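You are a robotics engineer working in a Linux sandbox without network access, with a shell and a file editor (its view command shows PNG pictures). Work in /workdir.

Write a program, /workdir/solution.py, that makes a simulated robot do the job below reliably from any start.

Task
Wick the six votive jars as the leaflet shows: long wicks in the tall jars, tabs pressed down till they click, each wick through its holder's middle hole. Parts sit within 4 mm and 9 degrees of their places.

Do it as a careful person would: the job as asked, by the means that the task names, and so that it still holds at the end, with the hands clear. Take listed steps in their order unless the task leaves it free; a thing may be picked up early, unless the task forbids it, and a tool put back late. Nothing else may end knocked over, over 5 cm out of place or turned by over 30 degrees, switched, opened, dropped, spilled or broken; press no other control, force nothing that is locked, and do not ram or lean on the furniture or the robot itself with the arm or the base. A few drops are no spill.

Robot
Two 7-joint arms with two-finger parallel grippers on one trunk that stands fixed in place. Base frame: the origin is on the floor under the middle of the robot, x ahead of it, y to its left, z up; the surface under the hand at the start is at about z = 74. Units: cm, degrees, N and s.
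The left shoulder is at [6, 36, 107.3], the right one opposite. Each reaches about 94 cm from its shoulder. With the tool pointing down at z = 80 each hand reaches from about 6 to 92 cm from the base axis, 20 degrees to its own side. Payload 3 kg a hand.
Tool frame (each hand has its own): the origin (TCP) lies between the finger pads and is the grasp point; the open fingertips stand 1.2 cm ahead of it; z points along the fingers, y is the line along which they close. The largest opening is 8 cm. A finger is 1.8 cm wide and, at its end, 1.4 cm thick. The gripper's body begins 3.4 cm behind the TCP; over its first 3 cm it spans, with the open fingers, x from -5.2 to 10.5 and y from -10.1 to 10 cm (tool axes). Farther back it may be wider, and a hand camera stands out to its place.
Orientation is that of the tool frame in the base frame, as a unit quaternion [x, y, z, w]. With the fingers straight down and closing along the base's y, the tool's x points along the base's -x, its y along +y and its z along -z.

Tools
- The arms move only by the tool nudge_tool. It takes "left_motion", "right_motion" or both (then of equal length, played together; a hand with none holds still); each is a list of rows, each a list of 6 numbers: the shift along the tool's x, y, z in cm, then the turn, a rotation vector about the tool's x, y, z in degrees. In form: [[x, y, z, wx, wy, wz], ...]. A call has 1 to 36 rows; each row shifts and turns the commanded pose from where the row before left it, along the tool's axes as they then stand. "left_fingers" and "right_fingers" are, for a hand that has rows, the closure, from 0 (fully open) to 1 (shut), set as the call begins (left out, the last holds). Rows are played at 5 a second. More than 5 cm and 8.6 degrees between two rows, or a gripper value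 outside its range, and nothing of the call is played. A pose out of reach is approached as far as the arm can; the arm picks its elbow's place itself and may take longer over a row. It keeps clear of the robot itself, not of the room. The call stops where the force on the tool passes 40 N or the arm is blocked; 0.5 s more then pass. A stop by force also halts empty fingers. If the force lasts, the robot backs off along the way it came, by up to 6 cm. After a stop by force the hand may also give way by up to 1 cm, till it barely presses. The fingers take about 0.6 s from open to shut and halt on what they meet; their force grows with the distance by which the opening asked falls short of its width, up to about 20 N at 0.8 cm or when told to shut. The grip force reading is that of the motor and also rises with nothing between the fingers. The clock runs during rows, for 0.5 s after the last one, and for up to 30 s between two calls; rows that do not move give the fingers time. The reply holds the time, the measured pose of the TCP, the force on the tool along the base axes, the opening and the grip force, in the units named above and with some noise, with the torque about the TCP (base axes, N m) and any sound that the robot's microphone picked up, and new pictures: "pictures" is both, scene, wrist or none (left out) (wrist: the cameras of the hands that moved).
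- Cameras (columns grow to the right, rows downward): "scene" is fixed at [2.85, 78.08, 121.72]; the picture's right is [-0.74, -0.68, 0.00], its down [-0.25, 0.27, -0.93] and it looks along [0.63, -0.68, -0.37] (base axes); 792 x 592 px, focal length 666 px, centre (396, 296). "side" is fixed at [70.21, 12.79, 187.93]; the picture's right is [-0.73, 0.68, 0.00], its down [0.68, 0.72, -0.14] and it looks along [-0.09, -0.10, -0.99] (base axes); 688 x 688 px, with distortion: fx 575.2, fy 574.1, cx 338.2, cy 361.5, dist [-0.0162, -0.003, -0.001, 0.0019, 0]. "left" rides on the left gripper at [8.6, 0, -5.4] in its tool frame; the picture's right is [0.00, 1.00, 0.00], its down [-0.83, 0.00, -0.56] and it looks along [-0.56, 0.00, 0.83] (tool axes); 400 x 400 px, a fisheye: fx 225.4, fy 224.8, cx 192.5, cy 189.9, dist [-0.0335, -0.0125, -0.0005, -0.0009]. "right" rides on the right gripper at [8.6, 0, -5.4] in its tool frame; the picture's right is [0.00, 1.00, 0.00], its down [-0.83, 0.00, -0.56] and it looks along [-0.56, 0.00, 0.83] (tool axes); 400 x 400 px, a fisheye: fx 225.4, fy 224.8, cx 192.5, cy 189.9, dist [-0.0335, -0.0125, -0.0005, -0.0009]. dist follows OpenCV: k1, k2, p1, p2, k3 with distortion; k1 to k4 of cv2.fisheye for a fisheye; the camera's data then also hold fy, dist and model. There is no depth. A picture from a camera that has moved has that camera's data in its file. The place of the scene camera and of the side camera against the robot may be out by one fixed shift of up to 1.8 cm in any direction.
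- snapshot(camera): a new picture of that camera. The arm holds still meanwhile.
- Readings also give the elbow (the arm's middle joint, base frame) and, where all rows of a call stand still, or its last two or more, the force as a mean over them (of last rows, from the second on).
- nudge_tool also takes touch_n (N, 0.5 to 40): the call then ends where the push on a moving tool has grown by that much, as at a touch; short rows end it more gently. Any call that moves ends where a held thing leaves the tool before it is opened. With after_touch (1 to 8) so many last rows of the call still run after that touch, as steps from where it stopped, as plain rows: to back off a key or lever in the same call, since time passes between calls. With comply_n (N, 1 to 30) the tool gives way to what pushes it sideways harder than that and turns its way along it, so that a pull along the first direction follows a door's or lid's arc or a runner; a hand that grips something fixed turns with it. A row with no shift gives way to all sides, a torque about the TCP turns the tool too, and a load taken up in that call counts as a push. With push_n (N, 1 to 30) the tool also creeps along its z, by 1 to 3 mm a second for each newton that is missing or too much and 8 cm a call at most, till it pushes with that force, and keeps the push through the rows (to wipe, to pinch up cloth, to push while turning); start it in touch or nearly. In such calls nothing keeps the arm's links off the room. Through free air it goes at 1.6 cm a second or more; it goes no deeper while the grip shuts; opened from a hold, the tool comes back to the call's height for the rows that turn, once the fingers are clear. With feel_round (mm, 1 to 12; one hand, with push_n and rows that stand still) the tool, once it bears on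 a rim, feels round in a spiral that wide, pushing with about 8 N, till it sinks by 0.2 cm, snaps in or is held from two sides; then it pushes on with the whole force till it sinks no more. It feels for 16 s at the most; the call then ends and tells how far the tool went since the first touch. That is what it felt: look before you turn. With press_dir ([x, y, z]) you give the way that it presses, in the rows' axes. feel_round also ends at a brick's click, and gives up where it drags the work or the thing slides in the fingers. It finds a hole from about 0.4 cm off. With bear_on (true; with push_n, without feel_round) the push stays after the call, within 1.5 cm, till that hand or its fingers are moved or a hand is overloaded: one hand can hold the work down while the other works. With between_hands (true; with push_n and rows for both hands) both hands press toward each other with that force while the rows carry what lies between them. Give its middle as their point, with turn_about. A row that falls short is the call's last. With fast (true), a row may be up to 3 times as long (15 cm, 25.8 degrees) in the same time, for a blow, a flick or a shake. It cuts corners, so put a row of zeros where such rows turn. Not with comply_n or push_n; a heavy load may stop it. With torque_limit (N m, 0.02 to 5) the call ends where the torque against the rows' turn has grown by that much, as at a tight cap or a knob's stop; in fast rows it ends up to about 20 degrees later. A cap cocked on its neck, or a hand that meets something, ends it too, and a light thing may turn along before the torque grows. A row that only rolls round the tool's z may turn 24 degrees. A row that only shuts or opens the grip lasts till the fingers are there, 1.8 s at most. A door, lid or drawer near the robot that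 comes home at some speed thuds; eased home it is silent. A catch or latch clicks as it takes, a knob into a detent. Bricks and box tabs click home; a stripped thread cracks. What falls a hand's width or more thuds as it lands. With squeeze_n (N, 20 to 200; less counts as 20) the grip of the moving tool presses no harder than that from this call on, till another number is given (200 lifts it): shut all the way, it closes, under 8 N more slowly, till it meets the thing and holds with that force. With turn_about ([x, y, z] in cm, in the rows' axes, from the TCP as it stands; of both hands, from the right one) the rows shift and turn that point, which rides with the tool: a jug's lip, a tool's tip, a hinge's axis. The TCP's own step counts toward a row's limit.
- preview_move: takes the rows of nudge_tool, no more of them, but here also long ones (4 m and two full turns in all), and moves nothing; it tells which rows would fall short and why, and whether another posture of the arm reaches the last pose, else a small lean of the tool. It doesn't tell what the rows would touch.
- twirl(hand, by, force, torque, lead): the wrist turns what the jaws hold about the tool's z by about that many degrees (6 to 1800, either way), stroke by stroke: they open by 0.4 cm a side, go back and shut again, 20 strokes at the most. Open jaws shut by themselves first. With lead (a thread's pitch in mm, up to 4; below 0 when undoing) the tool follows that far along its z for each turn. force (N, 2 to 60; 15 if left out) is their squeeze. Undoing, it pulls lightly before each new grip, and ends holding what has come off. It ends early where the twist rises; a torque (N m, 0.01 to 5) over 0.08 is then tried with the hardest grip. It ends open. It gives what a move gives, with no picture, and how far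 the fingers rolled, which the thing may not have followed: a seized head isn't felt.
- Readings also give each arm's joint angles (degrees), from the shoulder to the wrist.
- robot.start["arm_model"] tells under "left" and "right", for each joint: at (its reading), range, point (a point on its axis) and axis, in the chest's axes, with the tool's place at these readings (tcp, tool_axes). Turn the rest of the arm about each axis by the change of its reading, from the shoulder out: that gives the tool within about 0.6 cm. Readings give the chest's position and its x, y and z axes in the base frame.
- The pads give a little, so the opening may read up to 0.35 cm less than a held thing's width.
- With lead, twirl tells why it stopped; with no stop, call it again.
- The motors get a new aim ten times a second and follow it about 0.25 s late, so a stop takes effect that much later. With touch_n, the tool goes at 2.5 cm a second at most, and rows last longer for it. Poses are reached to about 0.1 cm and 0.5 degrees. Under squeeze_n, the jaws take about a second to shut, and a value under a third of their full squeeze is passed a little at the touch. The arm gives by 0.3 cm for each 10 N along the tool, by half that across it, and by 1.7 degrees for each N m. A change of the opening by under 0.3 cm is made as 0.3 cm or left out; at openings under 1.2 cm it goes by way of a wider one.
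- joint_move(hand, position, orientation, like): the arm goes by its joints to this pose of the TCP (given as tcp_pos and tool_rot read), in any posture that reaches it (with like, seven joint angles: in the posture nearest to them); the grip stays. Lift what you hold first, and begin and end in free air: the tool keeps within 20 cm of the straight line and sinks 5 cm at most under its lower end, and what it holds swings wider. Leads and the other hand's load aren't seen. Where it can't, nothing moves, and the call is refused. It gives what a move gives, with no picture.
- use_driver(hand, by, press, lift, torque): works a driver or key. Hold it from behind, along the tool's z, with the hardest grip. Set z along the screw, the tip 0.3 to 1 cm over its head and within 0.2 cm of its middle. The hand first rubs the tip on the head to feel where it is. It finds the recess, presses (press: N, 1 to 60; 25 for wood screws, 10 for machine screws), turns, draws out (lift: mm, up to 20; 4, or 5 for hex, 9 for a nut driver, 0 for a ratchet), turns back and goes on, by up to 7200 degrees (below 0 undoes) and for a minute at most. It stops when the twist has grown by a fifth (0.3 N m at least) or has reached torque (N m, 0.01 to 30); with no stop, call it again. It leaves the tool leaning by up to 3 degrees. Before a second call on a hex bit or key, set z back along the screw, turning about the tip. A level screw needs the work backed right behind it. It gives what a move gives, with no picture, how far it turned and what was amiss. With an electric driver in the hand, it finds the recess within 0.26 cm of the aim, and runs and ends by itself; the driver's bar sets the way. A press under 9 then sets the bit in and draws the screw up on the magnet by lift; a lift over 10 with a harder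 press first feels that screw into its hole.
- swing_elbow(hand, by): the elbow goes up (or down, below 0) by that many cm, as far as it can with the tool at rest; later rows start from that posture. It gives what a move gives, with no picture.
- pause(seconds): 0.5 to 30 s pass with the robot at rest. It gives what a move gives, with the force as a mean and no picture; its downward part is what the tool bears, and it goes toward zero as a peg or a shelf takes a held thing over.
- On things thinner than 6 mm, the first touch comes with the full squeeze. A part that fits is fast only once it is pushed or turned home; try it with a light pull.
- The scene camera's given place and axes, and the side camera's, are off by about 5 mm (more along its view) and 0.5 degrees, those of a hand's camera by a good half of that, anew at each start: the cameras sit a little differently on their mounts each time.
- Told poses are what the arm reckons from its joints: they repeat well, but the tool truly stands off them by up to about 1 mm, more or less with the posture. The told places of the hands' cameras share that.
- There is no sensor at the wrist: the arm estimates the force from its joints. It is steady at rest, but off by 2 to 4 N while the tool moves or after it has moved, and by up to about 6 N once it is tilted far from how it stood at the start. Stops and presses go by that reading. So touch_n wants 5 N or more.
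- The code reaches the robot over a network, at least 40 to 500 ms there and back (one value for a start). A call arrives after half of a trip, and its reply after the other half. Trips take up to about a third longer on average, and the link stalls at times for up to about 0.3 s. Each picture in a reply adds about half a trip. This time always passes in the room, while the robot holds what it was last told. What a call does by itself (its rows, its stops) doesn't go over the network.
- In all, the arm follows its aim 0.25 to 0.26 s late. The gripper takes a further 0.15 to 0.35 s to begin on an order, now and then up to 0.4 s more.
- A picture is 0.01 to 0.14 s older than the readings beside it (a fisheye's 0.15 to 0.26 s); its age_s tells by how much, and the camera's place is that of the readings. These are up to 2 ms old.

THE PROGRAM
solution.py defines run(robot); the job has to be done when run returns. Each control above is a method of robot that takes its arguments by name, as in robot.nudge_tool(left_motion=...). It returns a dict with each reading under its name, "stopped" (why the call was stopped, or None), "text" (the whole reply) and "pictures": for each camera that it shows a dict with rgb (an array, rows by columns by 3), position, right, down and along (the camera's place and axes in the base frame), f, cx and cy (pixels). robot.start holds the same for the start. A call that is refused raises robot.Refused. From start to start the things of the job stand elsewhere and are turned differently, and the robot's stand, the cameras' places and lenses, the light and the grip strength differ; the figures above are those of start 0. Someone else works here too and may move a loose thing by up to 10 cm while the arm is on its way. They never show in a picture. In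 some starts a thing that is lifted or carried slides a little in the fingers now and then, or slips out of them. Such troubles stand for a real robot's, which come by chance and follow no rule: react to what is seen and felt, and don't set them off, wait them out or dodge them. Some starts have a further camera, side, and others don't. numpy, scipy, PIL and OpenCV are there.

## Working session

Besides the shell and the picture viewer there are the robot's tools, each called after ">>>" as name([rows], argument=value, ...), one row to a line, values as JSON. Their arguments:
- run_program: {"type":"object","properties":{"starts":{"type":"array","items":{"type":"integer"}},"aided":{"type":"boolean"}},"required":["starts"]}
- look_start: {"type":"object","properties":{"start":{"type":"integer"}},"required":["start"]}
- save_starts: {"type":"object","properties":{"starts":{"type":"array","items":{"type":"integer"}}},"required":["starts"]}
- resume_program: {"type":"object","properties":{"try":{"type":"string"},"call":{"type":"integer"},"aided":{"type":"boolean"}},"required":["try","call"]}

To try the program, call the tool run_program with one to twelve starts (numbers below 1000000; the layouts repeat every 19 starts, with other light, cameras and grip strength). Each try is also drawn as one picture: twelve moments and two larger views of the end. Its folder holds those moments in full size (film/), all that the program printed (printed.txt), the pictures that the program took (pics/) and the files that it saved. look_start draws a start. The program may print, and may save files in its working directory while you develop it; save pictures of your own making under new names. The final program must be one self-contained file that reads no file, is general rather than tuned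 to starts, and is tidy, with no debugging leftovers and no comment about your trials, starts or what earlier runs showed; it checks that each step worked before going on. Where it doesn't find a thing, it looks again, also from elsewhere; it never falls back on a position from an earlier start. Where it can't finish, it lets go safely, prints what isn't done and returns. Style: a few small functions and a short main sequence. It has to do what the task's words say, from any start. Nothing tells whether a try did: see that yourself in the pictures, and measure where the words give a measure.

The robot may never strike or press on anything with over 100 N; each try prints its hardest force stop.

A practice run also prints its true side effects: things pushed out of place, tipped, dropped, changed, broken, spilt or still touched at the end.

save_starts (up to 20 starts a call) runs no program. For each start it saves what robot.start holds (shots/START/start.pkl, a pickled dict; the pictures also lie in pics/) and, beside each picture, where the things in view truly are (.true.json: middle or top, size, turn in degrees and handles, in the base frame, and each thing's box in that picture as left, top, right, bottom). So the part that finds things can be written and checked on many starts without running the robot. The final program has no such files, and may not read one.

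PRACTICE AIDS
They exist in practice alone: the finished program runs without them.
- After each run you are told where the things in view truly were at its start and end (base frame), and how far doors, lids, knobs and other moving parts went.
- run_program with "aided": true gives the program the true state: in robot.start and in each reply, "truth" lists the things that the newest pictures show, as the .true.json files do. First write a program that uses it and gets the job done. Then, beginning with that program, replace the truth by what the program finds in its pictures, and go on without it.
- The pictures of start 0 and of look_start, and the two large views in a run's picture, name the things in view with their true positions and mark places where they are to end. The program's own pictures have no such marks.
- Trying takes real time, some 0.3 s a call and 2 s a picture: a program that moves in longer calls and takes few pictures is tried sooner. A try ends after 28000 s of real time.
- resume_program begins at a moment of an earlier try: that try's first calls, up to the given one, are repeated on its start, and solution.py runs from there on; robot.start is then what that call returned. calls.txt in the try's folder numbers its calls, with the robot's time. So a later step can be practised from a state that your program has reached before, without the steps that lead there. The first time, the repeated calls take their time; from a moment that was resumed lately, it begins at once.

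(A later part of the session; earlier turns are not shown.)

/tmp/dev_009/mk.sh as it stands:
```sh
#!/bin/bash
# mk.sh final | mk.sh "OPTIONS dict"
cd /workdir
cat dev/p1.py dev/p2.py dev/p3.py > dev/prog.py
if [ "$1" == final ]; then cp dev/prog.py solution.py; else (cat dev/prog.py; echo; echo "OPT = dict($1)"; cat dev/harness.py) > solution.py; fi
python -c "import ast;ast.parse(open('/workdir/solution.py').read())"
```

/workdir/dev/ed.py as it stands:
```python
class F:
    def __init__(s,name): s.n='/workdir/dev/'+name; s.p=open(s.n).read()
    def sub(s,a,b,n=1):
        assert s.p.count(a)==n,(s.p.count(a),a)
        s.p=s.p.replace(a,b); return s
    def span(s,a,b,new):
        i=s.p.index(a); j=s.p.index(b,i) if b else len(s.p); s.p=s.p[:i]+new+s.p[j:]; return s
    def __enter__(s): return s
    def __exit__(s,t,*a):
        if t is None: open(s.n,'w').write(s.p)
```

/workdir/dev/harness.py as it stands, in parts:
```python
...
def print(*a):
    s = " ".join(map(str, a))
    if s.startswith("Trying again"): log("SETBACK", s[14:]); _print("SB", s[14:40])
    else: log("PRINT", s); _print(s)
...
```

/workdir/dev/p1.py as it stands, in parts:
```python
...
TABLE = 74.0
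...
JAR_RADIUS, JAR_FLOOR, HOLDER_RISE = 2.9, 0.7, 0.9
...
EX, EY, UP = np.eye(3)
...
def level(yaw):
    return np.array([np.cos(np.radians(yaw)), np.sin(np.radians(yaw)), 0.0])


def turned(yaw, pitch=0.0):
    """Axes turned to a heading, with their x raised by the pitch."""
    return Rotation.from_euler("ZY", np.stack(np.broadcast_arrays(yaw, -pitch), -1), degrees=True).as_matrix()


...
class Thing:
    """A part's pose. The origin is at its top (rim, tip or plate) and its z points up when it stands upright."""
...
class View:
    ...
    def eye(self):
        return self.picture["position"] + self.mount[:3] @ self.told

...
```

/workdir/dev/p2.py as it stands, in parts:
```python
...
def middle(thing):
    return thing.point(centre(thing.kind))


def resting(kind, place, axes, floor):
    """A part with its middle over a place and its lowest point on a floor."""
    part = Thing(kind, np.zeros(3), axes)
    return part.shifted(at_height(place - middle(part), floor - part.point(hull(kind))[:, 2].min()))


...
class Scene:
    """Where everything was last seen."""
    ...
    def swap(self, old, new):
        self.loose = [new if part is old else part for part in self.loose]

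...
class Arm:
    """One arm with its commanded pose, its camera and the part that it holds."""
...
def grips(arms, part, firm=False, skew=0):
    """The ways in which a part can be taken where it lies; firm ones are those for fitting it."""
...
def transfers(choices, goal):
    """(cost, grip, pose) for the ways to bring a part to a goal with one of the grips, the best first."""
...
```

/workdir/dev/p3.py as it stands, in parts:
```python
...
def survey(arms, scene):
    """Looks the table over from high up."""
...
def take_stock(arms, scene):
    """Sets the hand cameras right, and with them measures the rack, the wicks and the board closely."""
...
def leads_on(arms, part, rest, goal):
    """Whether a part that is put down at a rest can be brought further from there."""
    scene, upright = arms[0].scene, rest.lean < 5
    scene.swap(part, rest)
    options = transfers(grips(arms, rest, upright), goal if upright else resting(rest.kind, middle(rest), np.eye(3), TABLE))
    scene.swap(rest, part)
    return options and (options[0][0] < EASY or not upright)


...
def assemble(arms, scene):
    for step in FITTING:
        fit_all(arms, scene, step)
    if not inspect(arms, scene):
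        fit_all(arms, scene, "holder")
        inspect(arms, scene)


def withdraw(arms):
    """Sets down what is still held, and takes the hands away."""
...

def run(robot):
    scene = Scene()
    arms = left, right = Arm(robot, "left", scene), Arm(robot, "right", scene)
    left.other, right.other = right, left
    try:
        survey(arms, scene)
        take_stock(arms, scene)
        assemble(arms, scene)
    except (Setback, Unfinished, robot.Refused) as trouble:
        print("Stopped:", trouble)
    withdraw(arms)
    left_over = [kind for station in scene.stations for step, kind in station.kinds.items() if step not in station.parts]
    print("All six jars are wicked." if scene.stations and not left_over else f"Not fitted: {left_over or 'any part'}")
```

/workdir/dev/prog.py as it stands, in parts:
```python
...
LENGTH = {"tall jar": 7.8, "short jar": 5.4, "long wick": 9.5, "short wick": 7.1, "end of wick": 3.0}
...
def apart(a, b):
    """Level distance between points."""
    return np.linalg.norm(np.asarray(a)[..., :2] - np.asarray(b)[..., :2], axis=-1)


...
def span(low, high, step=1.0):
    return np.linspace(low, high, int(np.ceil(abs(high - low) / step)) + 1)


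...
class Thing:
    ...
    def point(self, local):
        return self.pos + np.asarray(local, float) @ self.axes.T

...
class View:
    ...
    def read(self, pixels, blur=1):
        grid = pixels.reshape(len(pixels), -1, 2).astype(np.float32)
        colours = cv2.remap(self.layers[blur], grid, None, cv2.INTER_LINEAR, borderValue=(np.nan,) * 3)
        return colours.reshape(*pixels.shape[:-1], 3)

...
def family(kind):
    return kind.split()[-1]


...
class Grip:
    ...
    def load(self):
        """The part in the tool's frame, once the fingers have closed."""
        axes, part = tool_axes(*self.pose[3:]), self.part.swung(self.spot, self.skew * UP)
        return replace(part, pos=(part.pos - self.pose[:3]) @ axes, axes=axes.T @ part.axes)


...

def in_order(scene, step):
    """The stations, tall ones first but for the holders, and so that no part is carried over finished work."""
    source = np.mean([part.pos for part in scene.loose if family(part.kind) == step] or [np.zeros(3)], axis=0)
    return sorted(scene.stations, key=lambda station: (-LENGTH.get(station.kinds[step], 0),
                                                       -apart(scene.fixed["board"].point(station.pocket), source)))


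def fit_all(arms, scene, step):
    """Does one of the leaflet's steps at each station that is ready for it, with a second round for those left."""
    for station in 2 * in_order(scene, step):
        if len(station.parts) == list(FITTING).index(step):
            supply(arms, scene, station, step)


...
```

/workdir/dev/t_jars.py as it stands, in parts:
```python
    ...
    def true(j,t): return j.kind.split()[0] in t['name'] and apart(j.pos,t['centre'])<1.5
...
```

View /workdir/runs/016_start66/film.png

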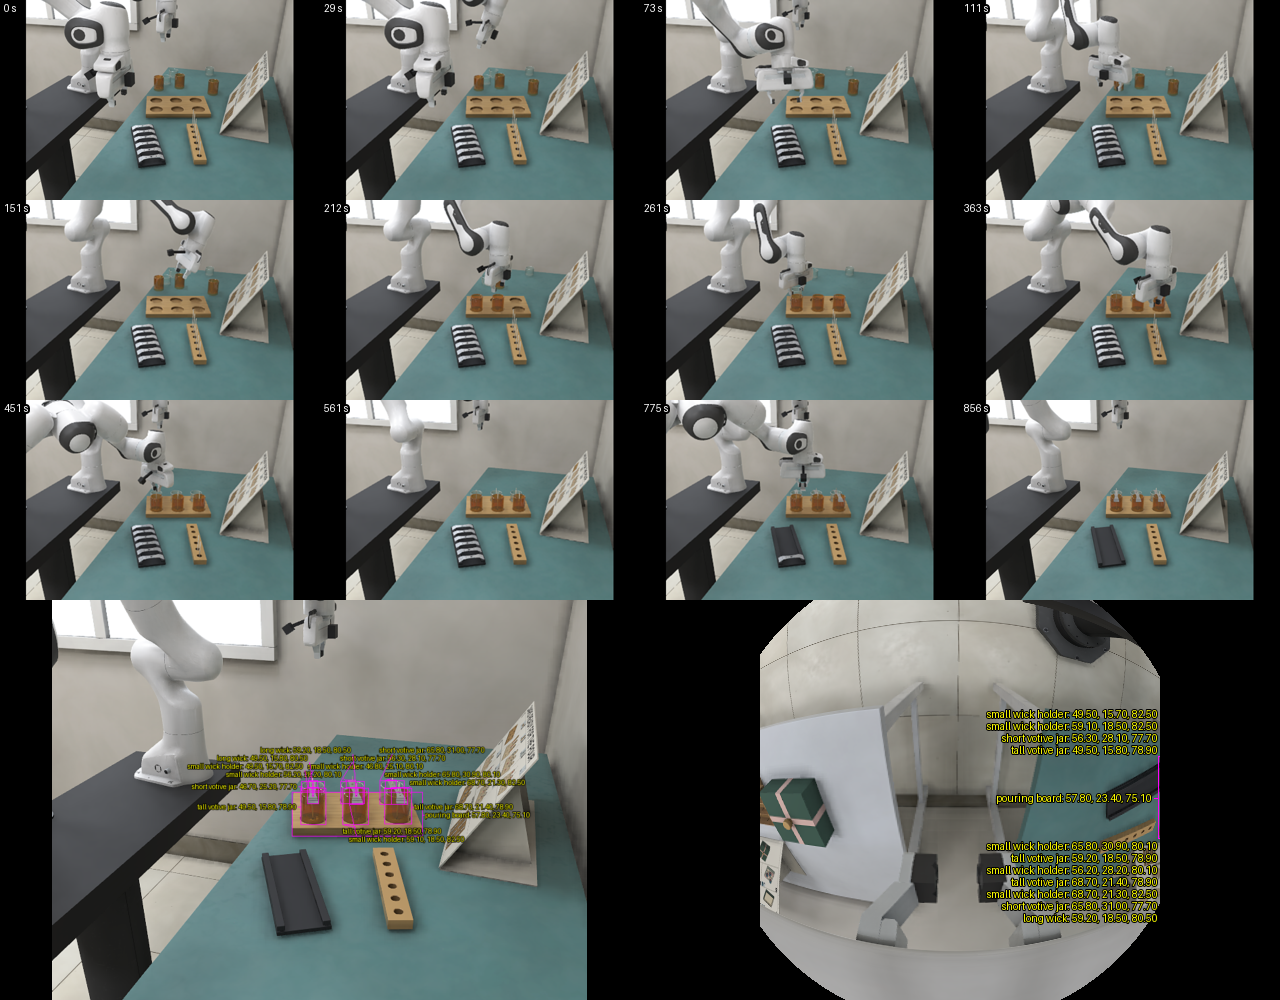

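```bash
cd /workdir; ls dev/*.png /tmp/*leaf* 2>/dev/null | head -20; ls dev; python - <<'E'
import json
print(json.load(open('shots/0/pics/000_scene.true.json'))['things'][0])
print([k for k in json.load(open('shots/0/pics/000_scene.true.json'))])
E
```

```text
a1.py
bak
base.py
cam.py
data.py
e1.py
e2.py
e20.py
e21.py
e22.py
e23.py
e24.py
ed.py
ev.py
ev.sh
fake.py
harness.py
hcases.py
mk.sh
mkcases.py
mounts.pkl
p1.py
p2.py
p3.py
prog.py
rep.sh
sh.py
show.py
t24.py
t_aim.py
t_aim2.py
t_drops.py
t_grey.py
t_inplace.py
t_jars.py
t_load.py
t_search.py
t_wick.py
t_wick2.py
ts.sh
{'name': 'pouring board', 'centre': [61.1, 7.4, 75.1], 'size': [30.0, 20.0, 2.2], 'yaw': 8.0, 'tilt': 0, 'foot_top_z': [74.0, 76.2], 'box': [306, 309, 543, 423]}
['time_s', 'things']
```

```bash
cd /workdir; python - <<'E'
import cv2,glob
fs=sorted(glob.glob('shots/*/pics/000_scene.png'))
import numpy as np
print(len(fs))
ims=[cv2.resize(cv2.imread(f),(396,296)) for f in fs[:12]]
cv2.imwrite('/tmp/v.png',np.vstack([np.hstack(ims[i:i+4]) for i in range(0,12,4)]))
print(fs[:12])
E
```

```text
19
['shots/0/pics/000_scene.png', 'shots/1/pics/000_scene.png', 'shots/10/pics/000_scene.png', 'shots/11/pics/000_scene.png', 'shots/12/pics/000_scene.png', 'shots/13/pics/000_scene.png', 'shots/14/pics/000_scene.png', 'shots/15/pics/000_scene.png', 'shots/16/pics/000_scene.png', 'shots/17/pics/000_scene.png', 'shots/18/pics/000_scene.png', 'shots/2/pics/000_scene.png']
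```

View /tmp/v.png

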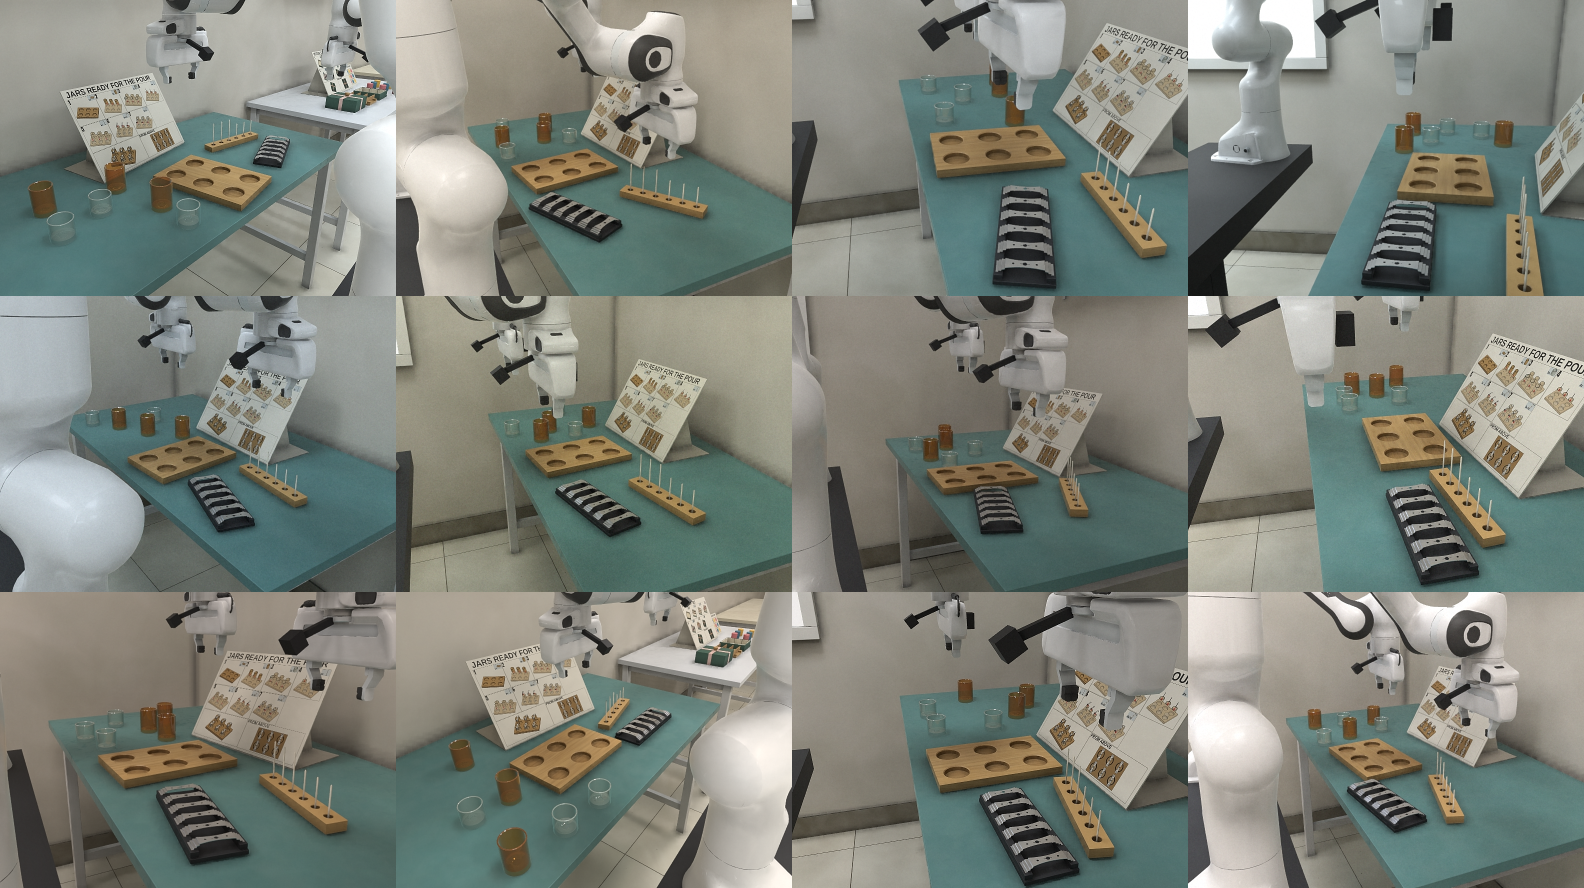

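```bash
cd /workdir; python - <<'E'
import cv2,numpy as np
a=cv2.imread('shots/15/pics/000_scene.png')[70:410,500:792]
b=cv2.imread('shots/0/pics/000_scene.png')[130:400,110:390]
c=cv2.imread('shots/16/pics/000_scene.png')[100:380,370:680]
ims=[cv2.resize(x,(int(x.shape[1]*900/x.shape[0]),900),interpolation=cv2.INTER_LANCZOS4) for x in (a,b)]
cv2.imwrite('/tmp/v.png',np.hstack(ims))
E
ls runs/002* runs/003* | head -30; ls /tmp/*.png | head -30
```

```text
runs/002_start0:
calls.txt
film
film.png
pics
printed.txt
shots.pkl
solution.py

runs/003_start0:
calls.txt
film
film.png
pics
printed.txt
shots.pkl
solution.py
/tmp/lay.png
/tmp/v.png
```

View /tmp/v.png

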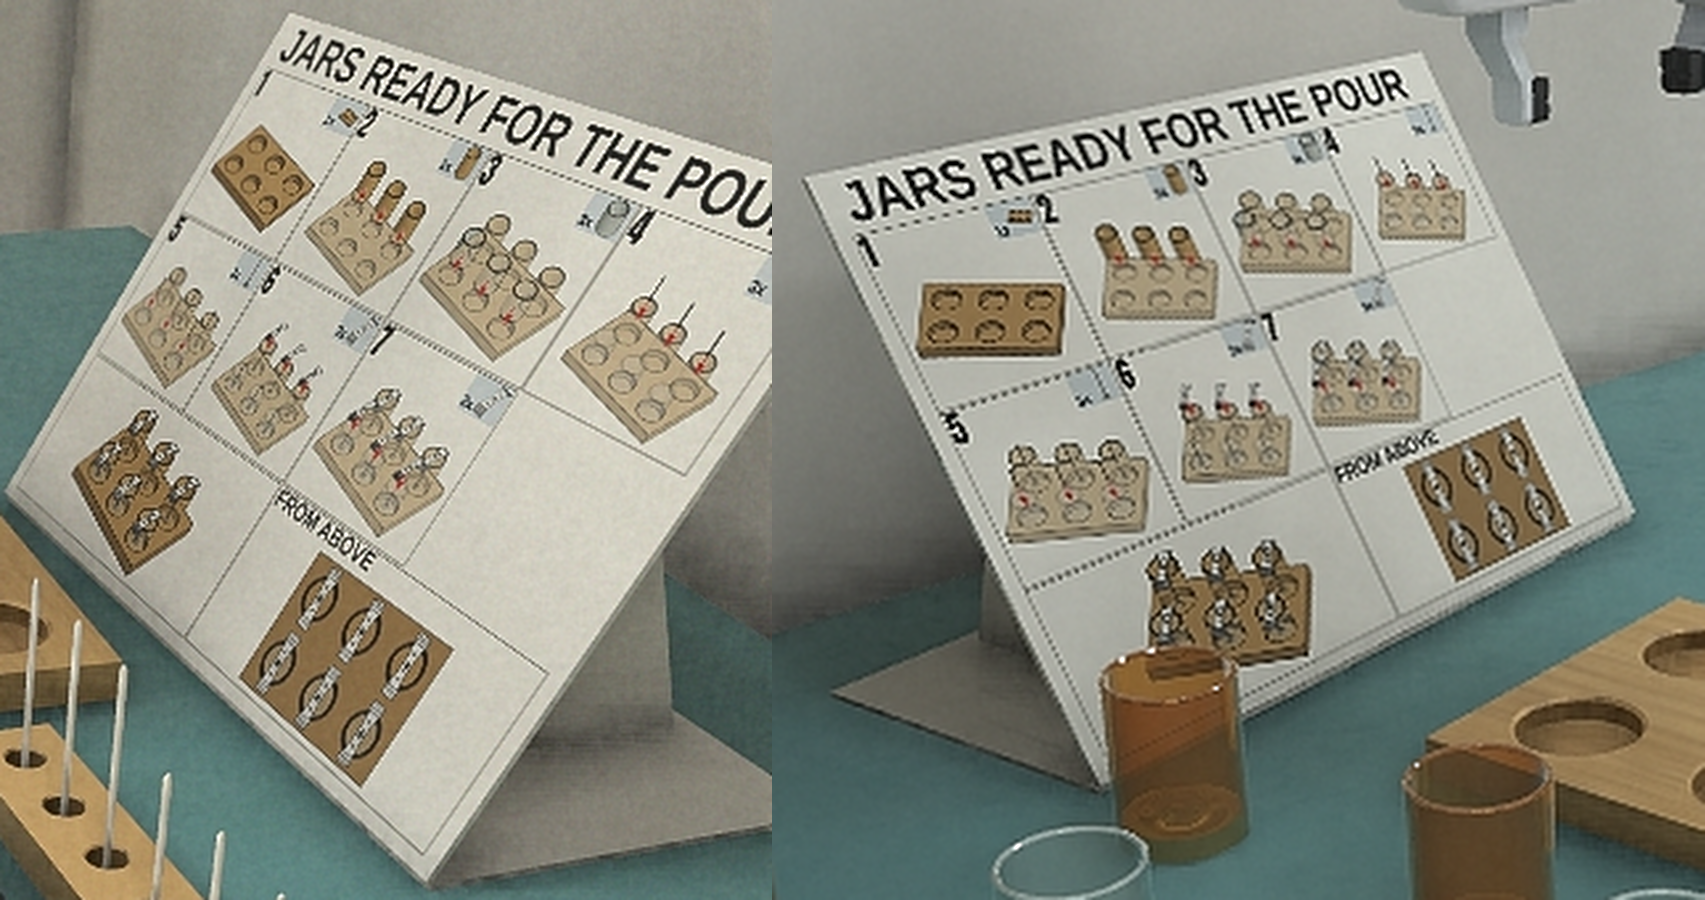

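```bash
cd /workdir/dev; python - <<'E'
from ed import F
with F('p3.py') as f:
    f.span('def in_order(','def fit_all(','''def in_order(scene, step):
    """The stations, tall ones first as on the leaflet, and in each row those farthest from the parts."""
    source = np.mean([part.pos for part in scene.loose if family(part.kind) == step] or [np.zeros(3)], axis=0)
    return sorted(scene.stations, key=lambda station: (-LENGTH[station.kinds["jar"]],
                                                       -apart(scene.fixed["board"].point(station.pocket), source)))


''')
E
cd ..; dev/mk.sh "calls=800,wall=2400"; awk 'length>120{print FILENAME":"FNR": "$0}' dev/p[123].py; python - <<'E'
import ast,re,collections
src=open('/workdir/dev/prog.py').read(); t=ast.parse(src)
names=set()
for n in ast.walk(t):
    if isinstance(n,(ast.FunctionDef,ast.ClassDef)): names.add(n.name)
    if isinstance(n,ast.alias): names.add((n.asname or n.name))
    if isinstance(n,ast.Name) and isinstance(n.ctx,ast.Store): names.add(n.id)
    if isinstance(n,ast.Attribute) and isinstance(n.ctx,ast.Store): names.add(n.attr)
    if isinstance(n,ast.arg): names.add(n.arg)
print([n for n in names if len(re.findall(r'\b'+n+r'\b',src))<2])
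print(sorted(((n.end_lineno-n.lineno+1,n.name) for n in ast.walk(t) if isinstance(n,ast.FunctionDef)),reverse=True)[:10], sum(isinstance(n,ast.FunctionDef) for n in ast.walk(t)))
E
timeout 550 python dev/fake.py 0 1 2 3 4 5 6 7 8 9 10 11 12 13 14 15 16 17 18 2>&1 | cut -c1-30,100-260
```

```text
dev/p1.py:436:     return Thing("leaflet", place - 4 * level(yaw) + TABLE * UP + turned(yaw, 60) @ [15.4, 0, 0], turned(yaw, 60), score)
dev/p2.py:31:     **{kind: [(0, 0, JAR_RADIUS, 2.6, -LENGTH[kind], 0), (0, 0, JAR_RADIUS, -1, -LENGTH[kind], JAR_FLOOR - LENGTH[kind])]
dev/p3.py:5: SURVEY = [[(68, 15, 0), (76, 35, -90), (68, 62, -90), (68, 52, 0), (52, 62, 0), (48, 30, 0), (68, -20, 0), (52, -20, 0)],
dev/p3.py:343:     options = transfers(grips(arms, rest, upright), goal if upright else resting(rest.kind, middle(rest), np.eye(3), TABLE))
dev/p3.py:524:     left_over = [kind for station in scene.stations for step, kind in station.kinds.items() if step not in station.parts]
['run']
[(26, 'pick'), (22, 'calibrate'), (20, 'press_wick'), (18, 'find_jars'), (18, 'check_load'), (17, 'thread_holder'), (17, 'match_jar'), (17, 'advance'), (16, 'route'), (16, 'fit')] 174
0 left 0 15s R15>30 R15>30 R15]l0t20 L-135/-20>-82 R22>98 R22>98 
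1 left 0 18s L15/-10>-45 L-30>4>-84 R24>96 R24>96 
2 left 0 17s L-30>-0 L-30>-15 
3 left 0 15s L15/30>-0 L-30/20L11>-9 L11>-9 R11>-9 R11/20>-9 
4 left 0 13s L-0/10>-15 R15/3020>-19 R18>-19 R18>-19 
5 left 0 18s L-30>-30 L-45>-30WN[42. -2.]l0t0 L45>77 
6 left 0 17s L-45>-15 L-45>-30-8 L-1>-8 
7 left 0 16s L-15/10>-30 R30>426>78 R26>78 
8 left 0 17s L-30>0 L-30>-15 L2 L-13>-2 
9 left 0 17s L-30>-30 L-30>-15L27>-73 R27>107 
10 left 0 19s L30/10>-15 R15>48>-45 L-20>-93 L-20>-93 L-20>-93 L-20>-93 R-20>87 L-20/10>-93 
11 left 0 16s L-30>-15 L-30/104 L-3/20>-4 
12 left 0 15s L-15>-15 L-30>-15 L-17>-85 L-17>-85 L-17>-85 
13 left 0 20s L15/10>-15 L30/130>-15 R15 DOWN[72.  4.]l0t0 L-30>-15 L12>-84 L12>-84 R12>96 L12>-84 L12/10>-84 L12/30>-84 
14 left 0 15s L-30/10>-30 R30>-17>-91 L-17>-91 L73[0.18] DOWN[66.  0.]l0t0 R45>89 
15 left 0 13s L30/10>0 L-30>-1>-1 L0/30>-1 R0/10>-1 R0>-1 
16 left 0 16s L-30>-30 L-30>-33 R-9>93 
17 left 0 14s L-30>-15 L-30>-1 L0/10>-1 
18 left 0 13s L15/10>-15 L15/3-87 R3>93 L3>-87 L3>-87 L3>-87 L3/10>-87 
```

```bash
cd /workdir/dev; python - <<'E'
from ed import F
with F('p1.py') as f:
    f.sub('''    return Thing("leaflet", place - 4 * level(yaw) + TABLE * UP + turned(yaw, 60) @ [15.4, 0, 0], turned(yaw, 60), score)
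''','''    foot = Thing("leaflet", place - 4 * level(yaw) + TABLE * UP, turned(yaw, 60), score)
    return replace(foot, pos=foot.point([15.4, 0, 0]))
''')
with F('p2.py') as f:
    f.sub('''    **{kind: [(0, 0, JAR_RADIUS, 2.6, -LENGTH[kind], 0), (0, 0, JAR_RADIUS, -1, -LENGTH[kind], JAR_FLOOR - LENGTH[kind])]
       for kind in ("tall jar", "short jar")},
''','''    **{kind: [(0, 0, JAR_RADIUS, 2.6, -LENGTH[kind], 0),
              (0, 0, JAR_RADIUS, -1, -LENGTH[kind], JAR_FLOOR - LENGTH[kind])] for kind in ("tall jar", "short jar")},
''')
with F('p3.py') as f:
    f.sub('''SURVEY = [[(68, 15, 0), (76, 35, -90), (68, 62, -90), (68, 52, 0), (52, 62, 0), (48, 30, 0), (68, -20, 0), (52, -20, 0)],
          [(50, -8, -60), (70, -10, 90), (72, 25, 70), (70, 58, 60), (45, 60, -60), (45, 20, 60)]]
''','''SURVEY = [  # x, y and yaw of the hand for a first round of pictures, and for a second one if that isn't enough
    [(68, 15, 0), (76, 35, -90), (68, 62, -90), (68, 52, 0), (52, 62, 0), (48, 30, 0), (68, -20, 0), (52, -20, 0)],
    [(50, -8, -60), (70, -10, 90), (72, 25, 70), (70, 58, 60), (45, 60, -60), (45, 20, 60)]]
''')
    f.sub('''    scene.swap(part, rest)
    options = transfers(grips(arms, rest, upright), goal if upright else resting(rest.kind, middle(rest), np.eye(3), TABLE))
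''','''    further = goal if upright else resting(rest.kind, middle(rest), np.eye(3), TABLE)
    scene.swap(part, rest)
    options = transfers(grips(arms, rest, upright), further)
''')
    f.span('def run(robot):',None,'''def report(scene):
    undone = [kind for station in scene.stations for step, kind in station.kinds.items() if step not in station.parts]
    print("All six jars are wicked." if scene.stations and not undone else f"Not fitted: {undone or 'any part'}")


def run(robot):
    scene = Scene()
    arms = left, right = Arm(robot, "left", scene), Arm(robot, "right", scene)
    left.other, right.other = right, left
    try:
        survey(arms, scene)
        take_stock(arms, scene)
        assemble(arms, scene)
    except (Setback, Unfinished, robot.Refused) as trouble:
        print("Stopped:", trouble)
    withdraw(arms)
    report(scene)
''')
E
cd ..; dev/mk.sh final; awk 'length>120' solution.py; timeout 100 python dev/fake.py 5 | cut -c1-100; cp solution.py dev/bak/final_v1.py
```

```text
5 left 0 15s L-30>-30 L-45>-30 L-45>-30 R15>60 R15>45 R15/10>45 R4>77 R4>77 R4>77 R4>77 R4>77 R4 DOW
```

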